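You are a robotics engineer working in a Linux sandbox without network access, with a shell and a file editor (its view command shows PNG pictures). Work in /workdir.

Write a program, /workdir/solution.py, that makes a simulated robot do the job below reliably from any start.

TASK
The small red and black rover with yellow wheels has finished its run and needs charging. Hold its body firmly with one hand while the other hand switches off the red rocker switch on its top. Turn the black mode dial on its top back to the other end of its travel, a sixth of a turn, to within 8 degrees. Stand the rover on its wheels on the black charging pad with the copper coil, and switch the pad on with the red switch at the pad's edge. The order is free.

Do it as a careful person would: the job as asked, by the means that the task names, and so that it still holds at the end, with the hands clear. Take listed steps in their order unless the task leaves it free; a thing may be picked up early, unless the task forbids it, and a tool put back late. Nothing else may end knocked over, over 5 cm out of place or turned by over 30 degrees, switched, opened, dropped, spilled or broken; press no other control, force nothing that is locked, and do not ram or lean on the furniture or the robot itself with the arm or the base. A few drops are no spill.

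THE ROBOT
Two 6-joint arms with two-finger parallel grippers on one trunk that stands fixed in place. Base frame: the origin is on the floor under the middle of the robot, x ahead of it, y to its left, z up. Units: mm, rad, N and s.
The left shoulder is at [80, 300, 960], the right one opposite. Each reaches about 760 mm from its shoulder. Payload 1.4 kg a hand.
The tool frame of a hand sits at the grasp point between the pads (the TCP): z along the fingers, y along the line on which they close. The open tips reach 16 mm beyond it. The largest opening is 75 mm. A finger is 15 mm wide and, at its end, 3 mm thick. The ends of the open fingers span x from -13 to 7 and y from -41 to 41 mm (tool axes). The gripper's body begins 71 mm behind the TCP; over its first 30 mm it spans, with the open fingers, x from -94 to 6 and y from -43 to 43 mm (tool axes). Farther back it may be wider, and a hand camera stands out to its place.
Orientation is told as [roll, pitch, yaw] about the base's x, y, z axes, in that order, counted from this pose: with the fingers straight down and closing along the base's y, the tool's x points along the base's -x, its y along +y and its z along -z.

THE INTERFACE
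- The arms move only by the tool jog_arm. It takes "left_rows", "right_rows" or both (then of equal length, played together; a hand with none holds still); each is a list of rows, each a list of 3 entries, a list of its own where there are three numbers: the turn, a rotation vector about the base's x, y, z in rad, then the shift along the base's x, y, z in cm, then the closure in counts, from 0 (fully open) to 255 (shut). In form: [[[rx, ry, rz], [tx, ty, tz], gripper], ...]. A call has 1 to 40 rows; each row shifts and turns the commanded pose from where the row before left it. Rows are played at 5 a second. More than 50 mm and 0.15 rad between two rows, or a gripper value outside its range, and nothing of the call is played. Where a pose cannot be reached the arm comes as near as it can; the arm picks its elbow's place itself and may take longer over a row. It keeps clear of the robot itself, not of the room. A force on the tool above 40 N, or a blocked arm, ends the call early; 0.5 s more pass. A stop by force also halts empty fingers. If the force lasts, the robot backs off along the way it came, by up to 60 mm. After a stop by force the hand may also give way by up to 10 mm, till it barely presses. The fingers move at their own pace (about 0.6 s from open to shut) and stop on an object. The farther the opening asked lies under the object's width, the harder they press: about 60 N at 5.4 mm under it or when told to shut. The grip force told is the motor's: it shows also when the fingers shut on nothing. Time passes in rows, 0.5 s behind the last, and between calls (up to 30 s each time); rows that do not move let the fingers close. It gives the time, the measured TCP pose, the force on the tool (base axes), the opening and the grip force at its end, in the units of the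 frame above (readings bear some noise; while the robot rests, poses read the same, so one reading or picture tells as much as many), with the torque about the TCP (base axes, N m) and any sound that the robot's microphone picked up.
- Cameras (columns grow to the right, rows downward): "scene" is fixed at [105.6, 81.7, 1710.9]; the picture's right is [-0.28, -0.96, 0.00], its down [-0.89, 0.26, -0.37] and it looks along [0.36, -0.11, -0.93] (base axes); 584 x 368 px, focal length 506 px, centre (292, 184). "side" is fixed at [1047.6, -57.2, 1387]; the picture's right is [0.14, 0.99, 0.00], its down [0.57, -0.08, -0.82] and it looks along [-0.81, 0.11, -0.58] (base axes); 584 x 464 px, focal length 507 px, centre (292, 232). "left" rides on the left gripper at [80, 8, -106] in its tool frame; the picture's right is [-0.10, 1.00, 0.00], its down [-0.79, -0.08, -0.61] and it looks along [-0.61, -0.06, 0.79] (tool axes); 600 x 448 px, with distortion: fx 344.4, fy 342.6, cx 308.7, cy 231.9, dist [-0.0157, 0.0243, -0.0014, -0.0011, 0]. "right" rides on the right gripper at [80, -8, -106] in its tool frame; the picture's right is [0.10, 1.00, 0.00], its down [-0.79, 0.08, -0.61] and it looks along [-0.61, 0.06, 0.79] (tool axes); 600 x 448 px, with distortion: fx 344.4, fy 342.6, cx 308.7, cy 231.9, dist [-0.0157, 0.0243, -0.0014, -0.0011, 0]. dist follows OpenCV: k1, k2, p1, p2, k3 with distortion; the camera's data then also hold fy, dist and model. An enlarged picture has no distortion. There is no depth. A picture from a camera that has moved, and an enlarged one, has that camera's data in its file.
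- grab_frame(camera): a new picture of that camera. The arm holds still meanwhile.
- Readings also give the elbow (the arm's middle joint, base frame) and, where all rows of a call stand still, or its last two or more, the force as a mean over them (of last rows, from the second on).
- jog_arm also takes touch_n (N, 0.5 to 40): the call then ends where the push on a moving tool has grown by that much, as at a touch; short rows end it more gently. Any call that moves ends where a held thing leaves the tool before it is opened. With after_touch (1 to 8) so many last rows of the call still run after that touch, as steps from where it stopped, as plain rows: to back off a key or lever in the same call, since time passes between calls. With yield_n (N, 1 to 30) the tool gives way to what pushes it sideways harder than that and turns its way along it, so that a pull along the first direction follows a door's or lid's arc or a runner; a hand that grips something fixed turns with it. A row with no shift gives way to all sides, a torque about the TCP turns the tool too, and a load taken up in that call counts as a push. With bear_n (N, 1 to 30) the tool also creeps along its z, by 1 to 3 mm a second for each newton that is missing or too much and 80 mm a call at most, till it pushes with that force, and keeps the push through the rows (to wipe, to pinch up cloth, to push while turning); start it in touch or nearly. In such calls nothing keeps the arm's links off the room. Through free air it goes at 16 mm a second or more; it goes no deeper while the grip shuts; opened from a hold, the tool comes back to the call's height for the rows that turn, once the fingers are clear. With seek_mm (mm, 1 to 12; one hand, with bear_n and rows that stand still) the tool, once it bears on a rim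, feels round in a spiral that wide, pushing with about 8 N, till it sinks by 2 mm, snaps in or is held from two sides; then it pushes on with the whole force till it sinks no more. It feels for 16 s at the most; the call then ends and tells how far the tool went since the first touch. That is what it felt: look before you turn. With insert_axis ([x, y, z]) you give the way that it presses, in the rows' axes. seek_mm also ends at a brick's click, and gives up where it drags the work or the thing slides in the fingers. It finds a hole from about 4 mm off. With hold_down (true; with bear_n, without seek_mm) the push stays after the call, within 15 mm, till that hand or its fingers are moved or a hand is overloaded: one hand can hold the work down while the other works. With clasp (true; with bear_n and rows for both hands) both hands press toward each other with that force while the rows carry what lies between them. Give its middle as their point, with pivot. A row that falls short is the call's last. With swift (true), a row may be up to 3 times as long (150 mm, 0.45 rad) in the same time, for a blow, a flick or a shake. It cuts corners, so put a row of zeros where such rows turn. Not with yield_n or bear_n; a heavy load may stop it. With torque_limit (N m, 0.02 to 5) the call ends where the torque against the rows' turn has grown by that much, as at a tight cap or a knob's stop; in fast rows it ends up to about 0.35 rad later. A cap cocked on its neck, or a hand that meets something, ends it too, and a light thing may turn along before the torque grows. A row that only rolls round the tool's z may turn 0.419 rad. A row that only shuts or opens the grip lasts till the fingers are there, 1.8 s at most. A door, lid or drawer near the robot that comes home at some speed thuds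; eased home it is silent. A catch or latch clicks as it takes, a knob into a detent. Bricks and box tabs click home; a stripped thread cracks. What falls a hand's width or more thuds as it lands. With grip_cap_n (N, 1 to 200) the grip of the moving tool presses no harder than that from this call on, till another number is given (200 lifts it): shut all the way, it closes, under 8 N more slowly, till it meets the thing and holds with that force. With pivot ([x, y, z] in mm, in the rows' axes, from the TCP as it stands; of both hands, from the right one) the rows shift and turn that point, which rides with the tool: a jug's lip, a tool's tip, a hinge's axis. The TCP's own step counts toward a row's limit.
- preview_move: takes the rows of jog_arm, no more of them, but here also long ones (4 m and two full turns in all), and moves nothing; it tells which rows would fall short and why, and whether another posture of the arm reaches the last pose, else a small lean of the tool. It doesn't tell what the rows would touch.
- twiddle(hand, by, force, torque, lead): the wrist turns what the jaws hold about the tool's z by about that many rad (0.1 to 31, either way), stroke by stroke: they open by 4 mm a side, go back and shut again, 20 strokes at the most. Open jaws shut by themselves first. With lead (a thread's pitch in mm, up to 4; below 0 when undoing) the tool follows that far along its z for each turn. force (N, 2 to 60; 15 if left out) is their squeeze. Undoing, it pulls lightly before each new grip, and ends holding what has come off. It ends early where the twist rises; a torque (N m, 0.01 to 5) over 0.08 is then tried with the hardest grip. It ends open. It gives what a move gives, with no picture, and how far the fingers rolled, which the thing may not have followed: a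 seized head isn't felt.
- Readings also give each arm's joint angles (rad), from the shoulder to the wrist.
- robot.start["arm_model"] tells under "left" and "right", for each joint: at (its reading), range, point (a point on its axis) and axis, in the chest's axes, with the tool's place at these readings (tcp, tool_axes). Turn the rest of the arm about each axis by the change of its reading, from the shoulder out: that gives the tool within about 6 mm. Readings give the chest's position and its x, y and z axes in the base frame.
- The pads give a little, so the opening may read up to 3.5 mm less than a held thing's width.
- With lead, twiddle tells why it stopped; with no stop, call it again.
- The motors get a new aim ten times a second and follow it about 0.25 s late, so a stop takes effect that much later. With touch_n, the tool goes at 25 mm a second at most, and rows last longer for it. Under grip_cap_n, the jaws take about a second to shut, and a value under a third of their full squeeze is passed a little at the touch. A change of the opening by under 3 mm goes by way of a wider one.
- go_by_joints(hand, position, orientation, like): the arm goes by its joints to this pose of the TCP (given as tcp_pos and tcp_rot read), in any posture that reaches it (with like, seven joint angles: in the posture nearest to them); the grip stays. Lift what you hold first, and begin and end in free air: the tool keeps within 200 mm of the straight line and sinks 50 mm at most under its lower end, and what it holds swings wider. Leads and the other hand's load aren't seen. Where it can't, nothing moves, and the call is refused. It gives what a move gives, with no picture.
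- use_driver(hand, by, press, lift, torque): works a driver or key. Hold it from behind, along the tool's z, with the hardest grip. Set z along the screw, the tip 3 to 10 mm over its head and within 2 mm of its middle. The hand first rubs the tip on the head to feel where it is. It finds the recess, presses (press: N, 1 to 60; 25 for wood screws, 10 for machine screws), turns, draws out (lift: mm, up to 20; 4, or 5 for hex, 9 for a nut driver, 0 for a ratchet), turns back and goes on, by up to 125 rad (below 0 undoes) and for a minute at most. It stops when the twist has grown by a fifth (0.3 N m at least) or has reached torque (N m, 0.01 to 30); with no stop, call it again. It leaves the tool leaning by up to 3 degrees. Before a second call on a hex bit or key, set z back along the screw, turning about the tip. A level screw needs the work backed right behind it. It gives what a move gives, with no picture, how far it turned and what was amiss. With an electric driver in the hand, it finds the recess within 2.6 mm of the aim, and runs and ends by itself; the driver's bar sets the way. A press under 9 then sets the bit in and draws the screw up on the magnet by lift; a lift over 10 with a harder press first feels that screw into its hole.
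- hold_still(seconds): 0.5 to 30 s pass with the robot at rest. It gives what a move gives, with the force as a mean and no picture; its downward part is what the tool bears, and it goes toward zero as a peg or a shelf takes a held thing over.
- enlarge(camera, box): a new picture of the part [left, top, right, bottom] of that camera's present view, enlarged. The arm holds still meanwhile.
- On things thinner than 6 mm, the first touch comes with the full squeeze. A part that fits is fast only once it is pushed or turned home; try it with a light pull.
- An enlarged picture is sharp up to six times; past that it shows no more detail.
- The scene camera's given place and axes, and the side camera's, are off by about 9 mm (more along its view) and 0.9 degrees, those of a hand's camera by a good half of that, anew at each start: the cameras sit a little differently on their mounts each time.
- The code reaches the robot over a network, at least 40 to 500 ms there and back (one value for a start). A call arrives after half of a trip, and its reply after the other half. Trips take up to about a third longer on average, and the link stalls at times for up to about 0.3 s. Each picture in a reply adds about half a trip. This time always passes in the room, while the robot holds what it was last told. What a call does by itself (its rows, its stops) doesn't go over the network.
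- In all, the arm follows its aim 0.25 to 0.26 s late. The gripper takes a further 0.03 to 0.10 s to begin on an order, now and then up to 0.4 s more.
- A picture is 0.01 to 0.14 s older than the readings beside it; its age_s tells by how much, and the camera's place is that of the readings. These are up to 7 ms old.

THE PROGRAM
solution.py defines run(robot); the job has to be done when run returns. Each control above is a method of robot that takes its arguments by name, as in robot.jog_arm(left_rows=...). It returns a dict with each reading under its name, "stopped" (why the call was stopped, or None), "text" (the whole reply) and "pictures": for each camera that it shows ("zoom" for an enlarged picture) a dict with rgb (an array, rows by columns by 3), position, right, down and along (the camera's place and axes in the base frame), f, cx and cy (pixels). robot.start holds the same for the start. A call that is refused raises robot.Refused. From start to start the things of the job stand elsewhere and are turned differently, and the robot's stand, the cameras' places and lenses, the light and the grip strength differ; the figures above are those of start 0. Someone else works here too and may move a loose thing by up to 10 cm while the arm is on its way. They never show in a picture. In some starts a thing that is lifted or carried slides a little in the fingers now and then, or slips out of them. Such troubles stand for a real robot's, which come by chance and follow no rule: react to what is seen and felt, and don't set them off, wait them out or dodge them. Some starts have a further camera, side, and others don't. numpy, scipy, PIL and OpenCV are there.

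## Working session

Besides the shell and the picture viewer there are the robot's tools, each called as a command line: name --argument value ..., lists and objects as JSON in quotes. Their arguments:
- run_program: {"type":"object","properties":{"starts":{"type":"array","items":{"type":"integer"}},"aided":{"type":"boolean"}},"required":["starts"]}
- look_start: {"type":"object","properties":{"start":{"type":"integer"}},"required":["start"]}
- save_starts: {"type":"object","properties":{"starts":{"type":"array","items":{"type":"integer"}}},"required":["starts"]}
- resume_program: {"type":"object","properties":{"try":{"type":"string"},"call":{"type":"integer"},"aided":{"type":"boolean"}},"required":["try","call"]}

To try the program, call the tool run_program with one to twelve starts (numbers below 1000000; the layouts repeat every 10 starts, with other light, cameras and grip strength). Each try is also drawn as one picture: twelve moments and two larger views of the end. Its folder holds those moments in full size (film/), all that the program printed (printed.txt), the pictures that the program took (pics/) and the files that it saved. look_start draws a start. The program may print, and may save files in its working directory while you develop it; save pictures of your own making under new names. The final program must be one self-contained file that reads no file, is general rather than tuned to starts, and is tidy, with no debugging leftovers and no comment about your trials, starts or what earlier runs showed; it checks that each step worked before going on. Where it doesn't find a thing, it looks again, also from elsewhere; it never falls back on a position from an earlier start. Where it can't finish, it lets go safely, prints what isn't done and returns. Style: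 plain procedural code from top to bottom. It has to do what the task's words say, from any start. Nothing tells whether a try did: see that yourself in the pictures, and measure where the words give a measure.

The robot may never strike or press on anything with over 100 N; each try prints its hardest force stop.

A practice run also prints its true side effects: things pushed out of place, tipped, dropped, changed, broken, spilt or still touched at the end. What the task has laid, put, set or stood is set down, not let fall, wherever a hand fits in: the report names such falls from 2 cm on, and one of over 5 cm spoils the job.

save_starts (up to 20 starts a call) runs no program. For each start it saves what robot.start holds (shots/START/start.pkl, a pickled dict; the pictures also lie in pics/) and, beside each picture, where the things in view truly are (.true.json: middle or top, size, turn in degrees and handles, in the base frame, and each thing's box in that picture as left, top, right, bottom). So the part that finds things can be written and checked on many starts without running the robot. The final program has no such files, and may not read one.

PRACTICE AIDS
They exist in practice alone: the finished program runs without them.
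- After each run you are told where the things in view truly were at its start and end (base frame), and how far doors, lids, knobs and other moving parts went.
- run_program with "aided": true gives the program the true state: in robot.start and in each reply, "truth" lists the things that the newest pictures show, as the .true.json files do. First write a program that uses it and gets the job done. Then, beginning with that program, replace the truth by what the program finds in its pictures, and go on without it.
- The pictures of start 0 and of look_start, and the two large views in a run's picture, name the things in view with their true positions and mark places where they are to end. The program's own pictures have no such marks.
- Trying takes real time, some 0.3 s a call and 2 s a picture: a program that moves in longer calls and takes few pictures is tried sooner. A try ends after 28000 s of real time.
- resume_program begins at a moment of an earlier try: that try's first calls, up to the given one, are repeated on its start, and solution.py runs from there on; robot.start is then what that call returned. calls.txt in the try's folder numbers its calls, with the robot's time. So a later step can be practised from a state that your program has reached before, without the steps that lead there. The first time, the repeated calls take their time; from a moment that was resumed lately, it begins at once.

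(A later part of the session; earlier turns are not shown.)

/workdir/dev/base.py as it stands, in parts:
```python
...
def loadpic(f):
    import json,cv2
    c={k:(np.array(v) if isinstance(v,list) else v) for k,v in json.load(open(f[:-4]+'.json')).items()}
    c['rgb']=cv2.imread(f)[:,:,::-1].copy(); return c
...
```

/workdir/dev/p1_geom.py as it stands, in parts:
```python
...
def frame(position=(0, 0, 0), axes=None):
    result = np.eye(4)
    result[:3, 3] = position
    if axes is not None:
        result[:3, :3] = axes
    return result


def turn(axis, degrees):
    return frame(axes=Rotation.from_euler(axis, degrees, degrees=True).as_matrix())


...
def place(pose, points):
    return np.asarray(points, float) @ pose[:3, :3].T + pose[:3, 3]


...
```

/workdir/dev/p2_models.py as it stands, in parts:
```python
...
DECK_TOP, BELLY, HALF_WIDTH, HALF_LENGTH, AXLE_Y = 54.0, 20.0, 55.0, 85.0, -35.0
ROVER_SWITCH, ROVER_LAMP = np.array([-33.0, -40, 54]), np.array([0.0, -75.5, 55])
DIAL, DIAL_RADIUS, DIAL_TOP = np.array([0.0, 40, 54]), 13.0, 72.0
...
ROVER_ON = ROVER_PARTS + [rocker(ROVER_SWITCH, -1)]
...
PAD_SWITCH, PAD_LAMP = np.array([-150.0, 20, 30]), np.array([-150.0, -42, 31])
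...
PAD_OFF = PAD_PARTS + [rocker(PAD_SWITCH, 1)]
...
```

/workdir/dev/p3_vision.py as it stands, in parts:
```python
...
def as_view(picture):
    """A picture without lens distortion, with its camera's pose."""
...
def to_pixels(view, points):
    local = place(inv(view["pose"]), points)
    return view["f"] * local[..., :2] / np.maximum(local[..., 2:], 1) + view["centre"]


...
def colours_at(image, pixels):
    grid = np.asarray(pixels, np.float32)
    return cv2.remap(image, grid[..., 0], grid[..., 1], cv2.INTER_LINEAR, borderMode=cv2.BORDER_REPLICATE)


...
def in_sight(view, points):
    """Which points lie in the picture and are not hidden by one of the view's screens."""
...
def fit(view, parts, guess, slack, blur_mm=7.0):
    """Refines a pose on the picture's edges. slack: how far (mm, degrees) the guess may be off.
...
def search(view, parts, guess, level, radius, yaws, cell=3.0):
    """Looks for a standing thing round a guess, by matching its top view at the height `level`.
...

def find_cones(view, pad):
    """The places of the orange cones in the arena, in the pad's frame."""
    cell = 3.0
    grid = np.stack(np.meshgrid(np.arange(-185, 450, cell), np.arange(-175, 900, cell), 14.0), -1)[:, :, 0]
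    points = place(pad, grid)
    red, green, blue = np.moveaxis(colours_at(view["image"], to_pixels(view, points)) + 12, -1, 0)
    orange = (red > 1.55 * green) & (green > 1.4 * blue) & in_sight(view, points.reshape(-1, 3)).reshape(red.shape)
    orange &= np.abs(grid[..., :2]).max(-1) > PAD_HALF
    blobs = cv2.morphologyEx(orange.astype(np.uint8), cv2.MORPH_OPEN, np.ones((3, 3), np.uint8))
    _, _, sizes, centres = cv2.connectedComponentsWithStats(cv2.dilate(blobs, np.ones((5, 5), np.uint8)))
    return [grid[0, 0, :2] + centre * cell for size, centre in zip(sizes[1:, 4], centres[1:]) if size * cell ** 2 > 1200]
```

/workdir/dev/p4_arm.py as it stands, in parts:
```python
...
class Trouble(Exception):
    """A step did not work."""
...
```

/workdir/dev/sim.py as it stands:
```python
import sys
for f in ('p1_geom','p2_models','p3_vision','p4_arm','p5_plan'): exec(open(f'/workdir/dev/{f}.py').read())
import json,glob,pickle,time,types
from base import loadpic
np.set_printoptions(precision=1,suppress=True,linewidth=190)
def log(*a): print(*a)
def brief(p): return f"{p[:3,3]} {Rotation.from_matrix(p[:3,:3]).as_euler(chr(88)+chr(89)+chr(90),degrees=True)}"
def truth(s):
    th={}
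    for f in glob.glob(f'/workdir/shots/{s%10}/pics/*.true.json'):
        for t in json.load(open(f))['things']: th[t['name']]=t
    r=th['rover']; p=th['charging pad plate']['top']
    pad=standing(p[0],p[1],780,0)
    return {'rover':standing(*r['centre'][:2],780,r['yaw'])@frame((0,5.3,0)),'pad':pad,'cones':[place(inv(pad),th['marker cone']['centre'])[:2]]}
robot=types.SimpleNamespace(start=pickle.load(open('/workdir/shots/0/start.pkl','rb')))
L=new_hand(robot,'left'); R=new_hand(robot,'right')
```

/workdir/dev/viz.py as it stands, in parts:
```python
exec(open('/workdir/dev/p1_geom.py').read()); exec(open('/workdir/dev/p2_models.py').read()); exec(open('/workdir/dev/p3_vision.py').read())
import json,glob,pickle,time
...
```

```bash
cd /workdir; ls runs/016_start3 | head -80; grep -v settle runs/016_start3/log.txt | grep shot | cut -c1-140; cat dev/mont.py
```

```text
calls.txt
dbg_00.jpg
dbg_01.jpg
dbg_02.jpg
dbg_03.jpg
dbg_04.jpg
dbg_05.jpg
dbg_06.jpg
dbg_07.jpg
dbg_08.jpg
dbg_09.jpg
dbg_10.jpg
dbg_11.jpg
dbg_12.jpg
dbg_13.jpg
dbg_14.jpg
dbg_15.jpg
dbg_16.jpg
dbg_17.jpg
dbg_18.jpg
dbg_19.jpg
dbg_20.jpg
dbg_21.jpg
dbg_22.jpg
dbg_23.jpg
dbg_24.jpg
dbg_25.jpg
dbg_26.jpg
dbg_27.jpg
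dbg_28.jpg
dbg_29.jpg
dbg_30.jpg
dbg_31.jpg
dbg_32.jpg
dbg_33.jpg
dbg_34.jpg
dbg_35.jpg
dbg_36.jpg
film
film.png
log.txt
pics
printed.txt
solution.py
  shot 0 fingers 0.94 [294.9 563.2 968.5] [ 179.4   -0.2 -135.2]
  shot 1 fingers 0.97 [ 296.4 -562.1  953.8] [-179.8   -0.4  135.4]
  shot 2 scene 0.94 [ 544.4 -197.7  795.4] [ 0.1 -0.7 -0.5]
  shot 3 scene 0.83 [603.5  52.2 799.1] [-0.3 -0.2  1.3]
  shot 4 look 0.75 0.75 0.75 0.75 0.75 [592.8  57.8 776. ] [ 4.7 -0.9 -1. ]
  shot 5 look 0.73 0.73 0.73 0.73 0.72 [594.   62.7 793.1] [ 1.4 -2.8  1. ]
  shot 6 again 0.65 [592.4  63.2 790.3] [ 2.2 -2.2  0.7]
  shot 7 led [0. 0. 0.] [0. 0. 0.]
  shot 8 scene 0.89 [ 544.5 -197.8  794.7] [ 0.1 -0.8 -0.4]
  shot 9 scene 0.91 [ 530.5 -193.4  801.4] [-0.1 -1.   4.3]
  shot 10 look 0.91 0.90 0.90 0.90 0.91 [ 527.4 -191.8  786.2] [-0.7 -2.9  3.5]
  shot 11 again 0.66 [ 524.2 -193.7  784. ] [ 0.2 -2.3  4. ]
  shot 12 led [0. 0. 0.] [0. 0. 0.]
  shot 13 scene 0.91 [ 544.5 -197.8  794.9] [ 0.1 -0.7 -0.4]
  shot 14 scene 0.91 [ 545.  -203.9  801.2] [ 0.1 -0.9  3.2]
  shot 15 look 0.75 0.75 0.53 0.75 0.52 [ 548.  -215.5  767.7] [ 1.6 -2.9  4.1]
  shot 16 again 0.49 [ 543.4 -219.7  770.7] [ 2.2 -2.9  4.2]
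  shot 17 inside [0. 0. 0.] [0. 0. 0.]
  shot 18 holding [0. 0. 0.] [0. 0. 0.]
  shot 19 look 0.89 0.89 0.89 0.89 0.89 [ 542.5 -200.7  791.9] [ 8.  -2.8  3. ]
  shot 20 again 0.76 [ 539.9 -205.1  789.9] [ 7.5 -3.3  2.5]
  shot 21 over [0. 0. 0.] [0. 0. 0.]
  shot 22 pressed [0. 0. 0.] [0. 0. 0.]
  shot 23 look 0.79 0.79 0.78 0.79 0.79 [ 541.8 -200.7  793.6] [ 8.9 -3.2  3.4]
  shot 24 again 0.73 [ 540.  -199.3  788.1] [ 8.9 -3.1  3.2]
  shot 25 round dial [0. 0. 0.] [0. 0. 0.]
  shot 26 turned [0. 0. 0.] [0. 0. 0.]
  shot 27 look 0.83 0.83 0.83 0.83 0.21 [ 542.1 -203.1  793.2] [ 8.9 -2.9  2.8]
  shot 28 scene 0.93 [ 544.5 -197.8  794.8] [ 0.1 -0.7 -0.4]
  shot 29 scene 0.91 [ 544.3 -200.3  802.9] [ 0.5 -0.8  3.4]
  shot 30 look 0.69 0.69 0.69 0.69 0.47 [ 538.7 -194.   787.7] [ 0.7 -3.1 -0.9]
  shot 31 again 0.69 [ 536.9 -196.2  783.6] [ 0.4 -2.1 -0.7]
  shot 32 over [0. 0. 0.] [0. 0. 0.]
  shot 33 pressed [0. 0. 0.] [0. 0. 0.]
  shot 34 look 0.65 0.64 0.65 0.20 0.14 [ 551.2 -196.   782.6] [ 0.8 -0.2 -1.4]
  shot 35 scene 0.93 [ 544.6 -197.8  794.5] [-0.1 -0.7 -0.5]
  shot 36 scene 0.90 [ 544.3 -200.3  802.9] [ 0.5 -0.8  3.4]
import sys,cv2,numpy as np
out,cols,files=sys.argv[1],int(sys.argv[2]),sys.argv[3:]
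W=1500//cols; H=int(W*.76)
M=np.zeros((H*((len(files)+cols-1)//cols),W*cols,3),np.uint8)
for k,f in enumerate(files):
    i=cv2.imread(f); s=min(W/i.shape[1],H/i.shape[0]); i=cv2.resize(i,None,fx=s,fy=s,interpolation=cv2.INTER_AREA)[:H,:W]
    M[k//cols*H:k//cols*H+i.shape[0],k%cols*W:k%cols*W+i.shape[1]]=i
cv2.imwrite(out,M)
```

```bash
cd /workdir/runs/016_start3; python3 ../../dev/mont.py /workdir/dev/m.png 3 dbg_{15,16,19,20,23,24,27,30,34}.jpg; ls pics | head -80 | tr '\n' ' '
```

```text
000_left.json 000_left.png 000_right.json 000_right.png 000_scene.json 000_scene.png 000_side.json 000_side.png 002_left.json 002_left.png 005_right.json 005_right.png 006_scene.json 006_scene.png 007_zoom.json 007_zoom.png 008_zoom.json 008_zoom.png 011_left.json 011_left.png 016_right.json 016_right.png 018_right.json 018_right.png 042_zoom.json 042_zoom.png 049_scene.json 049_scene.png 050_zoom.json 050_zoom.png 051_zoom.json 051_zoom.png 054_right.json 054_right.png 056_right.json 056_right.png 070_zoom.json 070_zoom.png 076_scene.json 076_scene.png 077_zoom.json 077_zoom.png 078_zoom.json 078_zoom.png 081_left.json 081_left.png 084_left.json 084_left.png 093_zoom.json 093_zoom.png 097_zoom.json 097_zoom.png 099_right.json 099_right.png 102_right.json 102_right.png 106_zoom.json 106_zoom.png 108_zoom.json 108_zoom.png 113_right.json 113_right.png 115_right.json 115_right.png 126_zoom.json 126_zoom.png 130_zoom.json 130_zoom.png 134_right.json 134_right.png 142_scene.json 142_scene.png 143_zoom.json 143_zoom.png 144_zoom.json 144_zoom.png 146_right.json 146_right.png 151_right.json 151_right.png 
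```

View /workdir/dev/m.png

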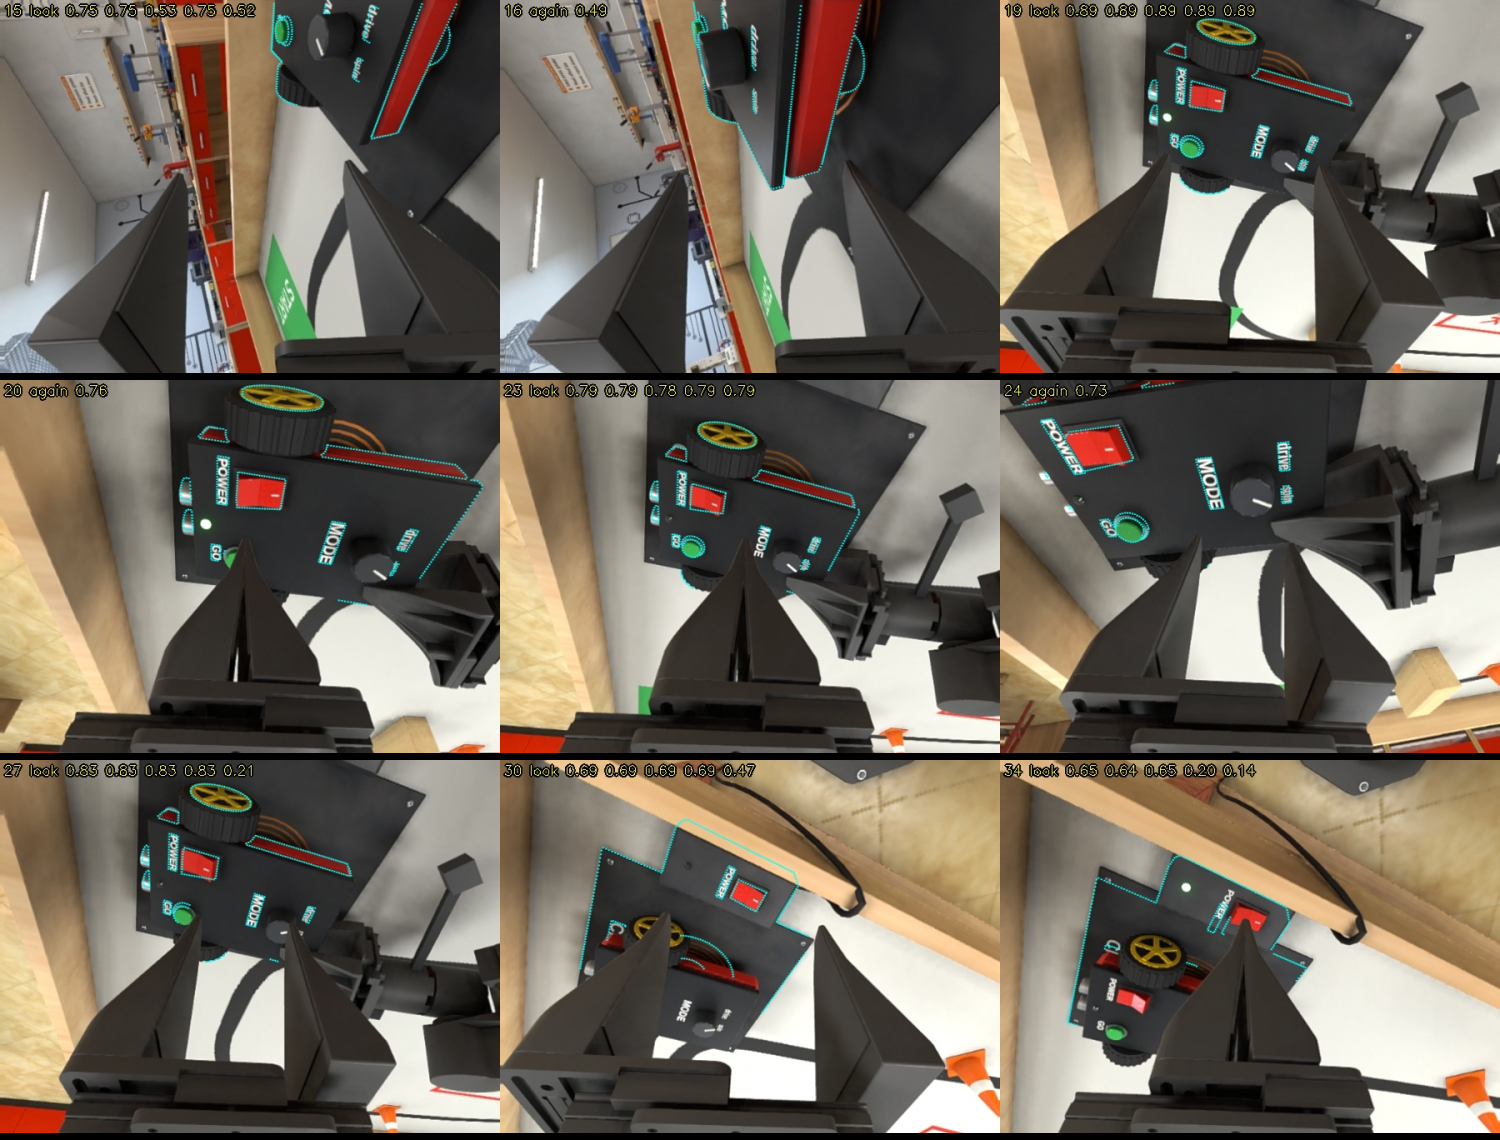

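```bash
cd /workdir/dev; python3 - <<'E'
import json,glob
f=sorted(glob.glob('/workdir/shots/*/pics/*scene*.true.json')+glob.glob('/workdir/shots/*/*scene*.true.json'))
print(len(f),f[:2]); print(json.dumps(json.load(open(f[0])))[:2500])
E
cat t25.py | head -40; cat /workdir/runs/016_start3/pics/115_right.json
```

```text
60 ['/workdir/shots/0/pics/000_scene.true.json', '/workdir/shots/1/pics/000_scene.true.json']
{"time_s": 0.0, "things": [{"name": "rover", "centre": [476.0, 116.0, 807.0], "size": [110.0, 181.0, 54.0], "yaw": 30.0, "tilt": 0, "foot_top_z": [780.0, 834.0], "box": [164, 140, 270, 241]}, {"name": "rover power switch", "centre": [465.0, 70.0, 836.0], "handles": [[469.0, 62.0, 844.0], [459.0, 79.0, 840.0]], "moves": "turns", "axis": [-0.86, -0.5, 0.0], "pivot": [465.0, 69.0, 834.0], "now": 12.0, "shut_open": [-12.0, 12.0], "box": [236, 174, 253, 192]}, {"name": "rover mode dial", "centre": [453.0, 155.0, 844.0], "handles": [[453.0, 155.0, 846.0]], "moves": "turns", "axis": [0.0, 0.0, -1.0], "pivot": [453.0, 155.0, 834.0], "now": 60.0, "shut_open": [0.0, 60.0], "box": [193, 192, 208, 208]}, {"name": "charging pad plate", "top": [530.0, -100.0, 783.0], "size": [220.0, 220.0], "yaw": 0.0}, {"name": "charging pad power switch", "centre": [380.0, -81.0, 812.0], "handles": [[380.0, -91.0, 816.0], [380.0, -72.0, 820.0]], "moves": "turns", "axis": [-1.0, 0.0, 0.0], "pivot": [380.0, -80.0, 810.0], "now": -12.0, "shut_open": [-12.0, 12.0], "box": [325, 201, 343, 214]}, {"name": "marker cone", "centre": [392.0, 450.0, 824.0], "size": [60.0, 60.0, 89.0], "yaw": 51.0, "tilt": 0, "foot_top_z": [780.0, 869.0], "box": [65, 269, 77, 283]}, {"name": "rover left wheel", "centre": [550.0, 124.0, 812.0], "moves": "turns", "axis": [0.86, 0.5, 0.0], "pivot": [548.0, 123.0, 812.0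], "now": 0.0, "shut_open": [0.0, 360.0], "box": [192, 141, 221, 169]}, {"name": "rover go button", "centre": [520.0, 90.0, 838.0], "handles": [[520.0, 90.0, 842.0]], "moves": "slides", "axis": [0.0, 0.0, -1.0], "now": -0.0, "shut_open": [0.0, 3.0], "box": [222, 155, 232, 165]}, {"name": "rover right wheel", "centre": [432.0, 56.0, 812.0], "moves": "turns", "axis": [0.86, 0.5, 0.0], "pivot": [434.0, 57.0, 812.0], "now": 0.0, "shut_open": [0.0, 360.0], "box": [242, 186, 272, 218]}]}
from sim import *
rng=np.random.default_rng(int(sys.argv[1])); M=int(sys.argv[1])>0
out=[]
def log(*a): out.append(f"{a[1][0]} {a[4].round().astype(int).tolist()} {a[5].split()[1]}") if a[0]=='  plan' else None
for s in range(10):
    w=truth(s); t=time.time(); out.clear()
    while M:
        a=rng.uniform(0,6.3); p=nudged(w['rover'],rng.uniform(50,100)*np.array([np.cos(a),np.sin(a),0]),(0,0,rng.uniform(-.25,.25)))
        if room_distance(w,place(p,ROVER_RIM)).min()>5: w['rover']=p; break
    st=(inv(w['pad'])@w['rover'])
    for k in range(6):
        try: h,g,route=plan_lead([L,R],{'left':w,'right':w},L)
        except Trouble as e: out.append(str(e)); break
        w['rover']=w['rover']@route[-1]
        if np.allclose(w['rover'],w['pad']@BERTH): break
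    print(s,st[:2,3].round(),round(yaw_of(st)),' | '.join(out),round(time.time()-t),flush=True)
{"position": [434.3, -187.8, 1003.3], "right": [0.062, 0.9871, 0.1481], "down": [0.6375, -0.1533, 0.7551], "along": [0.768, 0.0476, -0.6387], "f": 344.4, "cx": 308.7, "cy": 231.9, "fy": 342.6, "dist": [-0.0157, 0.0243, -0.0014, -0.0011, 0], "model": "radial", "age_s": 0.038}
```

```bash
cd /workdir/dev; python3 - <<'E'
import json,glob,collections
c=collections.Counter()
for f in glob.glob('/workdir/shots/*/pics/*.true.json'):
    for t in json.load(open(f))['things']:
        c[(t['name'],t.get('now'))]+=1
for k in sorted(c,key=str): print(k,c[k])
E
cat > /tmp/ed.py <<'E'
import re
p='/workdir/dev/p3_vision.py'; s=open(p).read()
s=s.replace('''def find_cones(view, pad):''','''def brightness(view, pose, points):
    """The picture's brightness at an array of points of a thing. All of them have to be in sight."""
    flat = place(pose, points).reshape(-1, 3)
    if not in_sight(view, flat[::50]).all():
        raise Trouble("the hand's camera does not see the control")
    return colours_at(view["image"], to_pixels(view, flat).reshape(-1, 32, 2)).mean(2).reshape(points.shape[:-1])


def nearby(reach, step):
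    return np.array([(x, y, 0) for x, y in itertools.product(np.arange(-reach, reach + step / 2, step), repeat=2)])


def lamp_lit(view, pose, lamp):
    """Whether there is a bright disc at a lamp's place."""
    angles = np.arange(32) * np.pi / 16
    rings = np.c_[np.cos(angles), np.sin(angles), 0 * angles] * np.array([1.6, 7.0])[:, None, None]
    inner, outer = np.median(brightness(view, pose, lamp + nearby(3, 1)[:, None, None] + rings), axis=2).T
    log("  lamp", inner.max(), outer[inner.argmax()])  # DEBUG
    return inner.max() > 120 and inner.max() > 1.5 * outer[inner.argmax()]


def dial_angle(view, rover):
    """Where the bar on the dial points, in degrees anticlockwise from the rover's rear."""
    angles = np.arange(-50.0, 51)
    strips = np.array([[(x, y, DIAL_TOP - DECK_TOP) for y in np.linspace(2.5, 11.5, 32)] for x in (-2.2, 0, 2.2)])
    points = np.array([place(frame(DIAL) @ turn("z", angle), strips) for angle in angles])
    left, bar, right = np.moveaxis(brightness(view, rover, points + nearby(3, 0.5)[:, None, None, None]), 2, 0)
    contrast = np.sqrt(np.maximum(bar - np.maximum(left, right), 0)).mean(2).max(0) ** 2
    log("  dial", angles[contrast.argmax()], contrast.max())  # DEBUG
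    if contrast.max() < 15:
        raise Trouble("the bar on the dial cannot be made out")
    return np.average(angles, weights=np.maximum(contrast - 0.85 * contrast.max(), 0))


def find_cones(view, pad):''')
open(p,'w').write(s)
E
python3 /tmp/ed.py; cat sim.py | head -30; grep -n "eye" /workdir/runs/016_start3/log.txt | head
```

```text
('charging pad plate', None) 240
('charging pad power switch', -12.0) 240
('marker cone', None) 240
('rover go button', -0.0) 220
('rover left wheel', 0.0) 220
('rover mode dial', 60.0) 240
('rover power switch', 12.0) 240
('rover right wheel', 0.0) 240
('rover', None) 240
import sys
for f in ('p1_geom','p2_models','p3_vision','p4_arm','p5_plan'): exec(open(f'/workdir/dev/{f}.py').read())
import json,glob,pickle,time,types
from base import loadpic
np.set_printoptions(precision=1,suppress=True,linewidth=190)
def log(*a): print(*a)
def brief(p): return f"{p[:3,3]} {Rotation.from_matrix(p[:3,:3]).as_euler(chr(88)+chr(89)+chr(90),degrees=True)}"
def truth(s):
    th={}
    for f in glob.glob(f'/workdir/shots/{s%10}/pics/*.true.json'):
        for t in json.load(open(f))['things']: th[t['name']]=t
    r=th['rover']; p=th['charging pad plate']['top']
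    pad=standing(p[0],p[1],780,0)
    return {'rover':standing(*r['centre'][:2],780,r['yaw'])@frame((0,5.3,0)),'pad':pad,'cones':[place(inv(pad),th['marker cone']['centre'])[:2]]}
robot=types.SimpleNamespace(start=pickle.load(open('/workdir/shots/0/start.pkl','rb')))
L=new_hand(robot,'left'); R=new_hand(robot,'right')
```

```bash
cd /workdir/dev; sed -i 's/to_pixels(view, flat).reshape(-1, 32, 2))/to_pixels(view, flat).reshape(len(points), -1, 2))/' p3_vision.py; cat base.py | head -20; cat > t28.py <<'E'
from sim import *
d='/workdir/runs/016_start3/pics/'
for n in ('099','102','113','115','134'):
    v=as_view(loadpic(d+n+'_right.png')) 
    g=frame((541,-201,791))@turn('z',3)@turn('y',-3)@turn('x',8.5)
    c=[g]+[p for _,p in search(v,ROVER_ON,g,DECK_TOP,60,range(-8,9,4))]
    pose,sh=max((fit(v,ROVER_ON,x,(20,6),10) for x in c),key=lambda i:i[1])
    t=time.time()
    print(n,round(sh,2),lamp_lit(v,pose,ROVER_LAMP),dial_angle(v,pose),time.time()-t)
for n in ('146','151'):
    v=as_view(loadpic(d+n+'_right.png'))
    g=frame((538,-195,785))
    c=[g]+[p for _,p in search(v,PAD_OFF,g,20,60,range(-8,9,4))]
    pose,sh=max((fit(v,PAD_OFF,x,(20,6),10) for x in c),key=lambda i:i[1])
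    print(n,round(sh,2),lamp_lit(v,pose,PAD_LAMP))
E
python3 t28.py
```

```text
import numpy as np, pickle, time
from scipy.spatial.transform import Rotation as Rot
R0=np.diag([-1.,1,-1])
def proj(c,p):
    d=np.array(p)-c['position']; z=d@c['along']
    return c['cx']+c['f']*(d@c['right'])/z, c['cy']+c['f']*(d@c['down'])/z
def pose(r,h):
    return np.array(r[h+'_tcp_pos']), Rot.from_euler('xyz',r[h+'_tcp_rot']).as_matrix()@R0
def rows_to(p0,Ra,p1,Rb,g,step=30,astep=.1):
    rv=Rot.from_matrix(Rb@Ra.T).as_rotvec(); d=np.array(p1)-p0
    n=int(max(1,np.ceil(np.linalg.norm(d)/step),np.ceil(np.linalg.norm(rv)/astep)))
    return [[list(rv/n),list(d/n/10),g]]*n
def rz(a): return Rot.from_euler('z',a,degrees=True).as_matrix()
def ry(a): return Rot.from_euler('y',a,degrees=True).as_matrix()
def rx(a): return Rot.from_euler('x',a,degrees=True).as_matrix()
def short(r,h):
    return f"t={r['clock']} {h} p={r[h+'_tcp_pos']} r={r[h+'_tcp_rot']} F={r[h+'_force']} M={r[h+'_moment']} w={r[h+'_grip_width']} gf={r[h+'_gripper_force']} q={r[h+'_joint angles']} stop={r['stopped']}"
def zoom(robot,cam,p,w):
    c=robot.grab_frame(camera=cam)['pictures'][cam] if cam in('left','right') else robot.start['pictures'][cam]
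    u,v=proj(c,p); H,W=c['rgb'].shape[:2]
  lamp 254.33333 51.95166
  dial -29.0 165.91148
099 0.56 True -29.586107370940464 0.24670052528381348
  lamp 254.58235 49.572914
  dial -30.0 168.73752
102 0.47 True -29.02522598910979 0.11850428581237793
  lamp 67.5 49.364906
  dial -30.0 168.55423
113 0.52 False -30.00893662963986 0.12379860877990723
  lamp 82.62175 54.38151
  dial -29.0 181.89607
115 0.61 False -29.938865712607985 0.12127804756164551
  lamp 60.21875 48.690754
  dial 26.0 75.47001
134 0.52 False 25.16542205982867 0.12092876434326172
  lamp 69.90593 69.31039
146 0.46 False
  lamp 81.85287 79.38997
151 0.38 False
```

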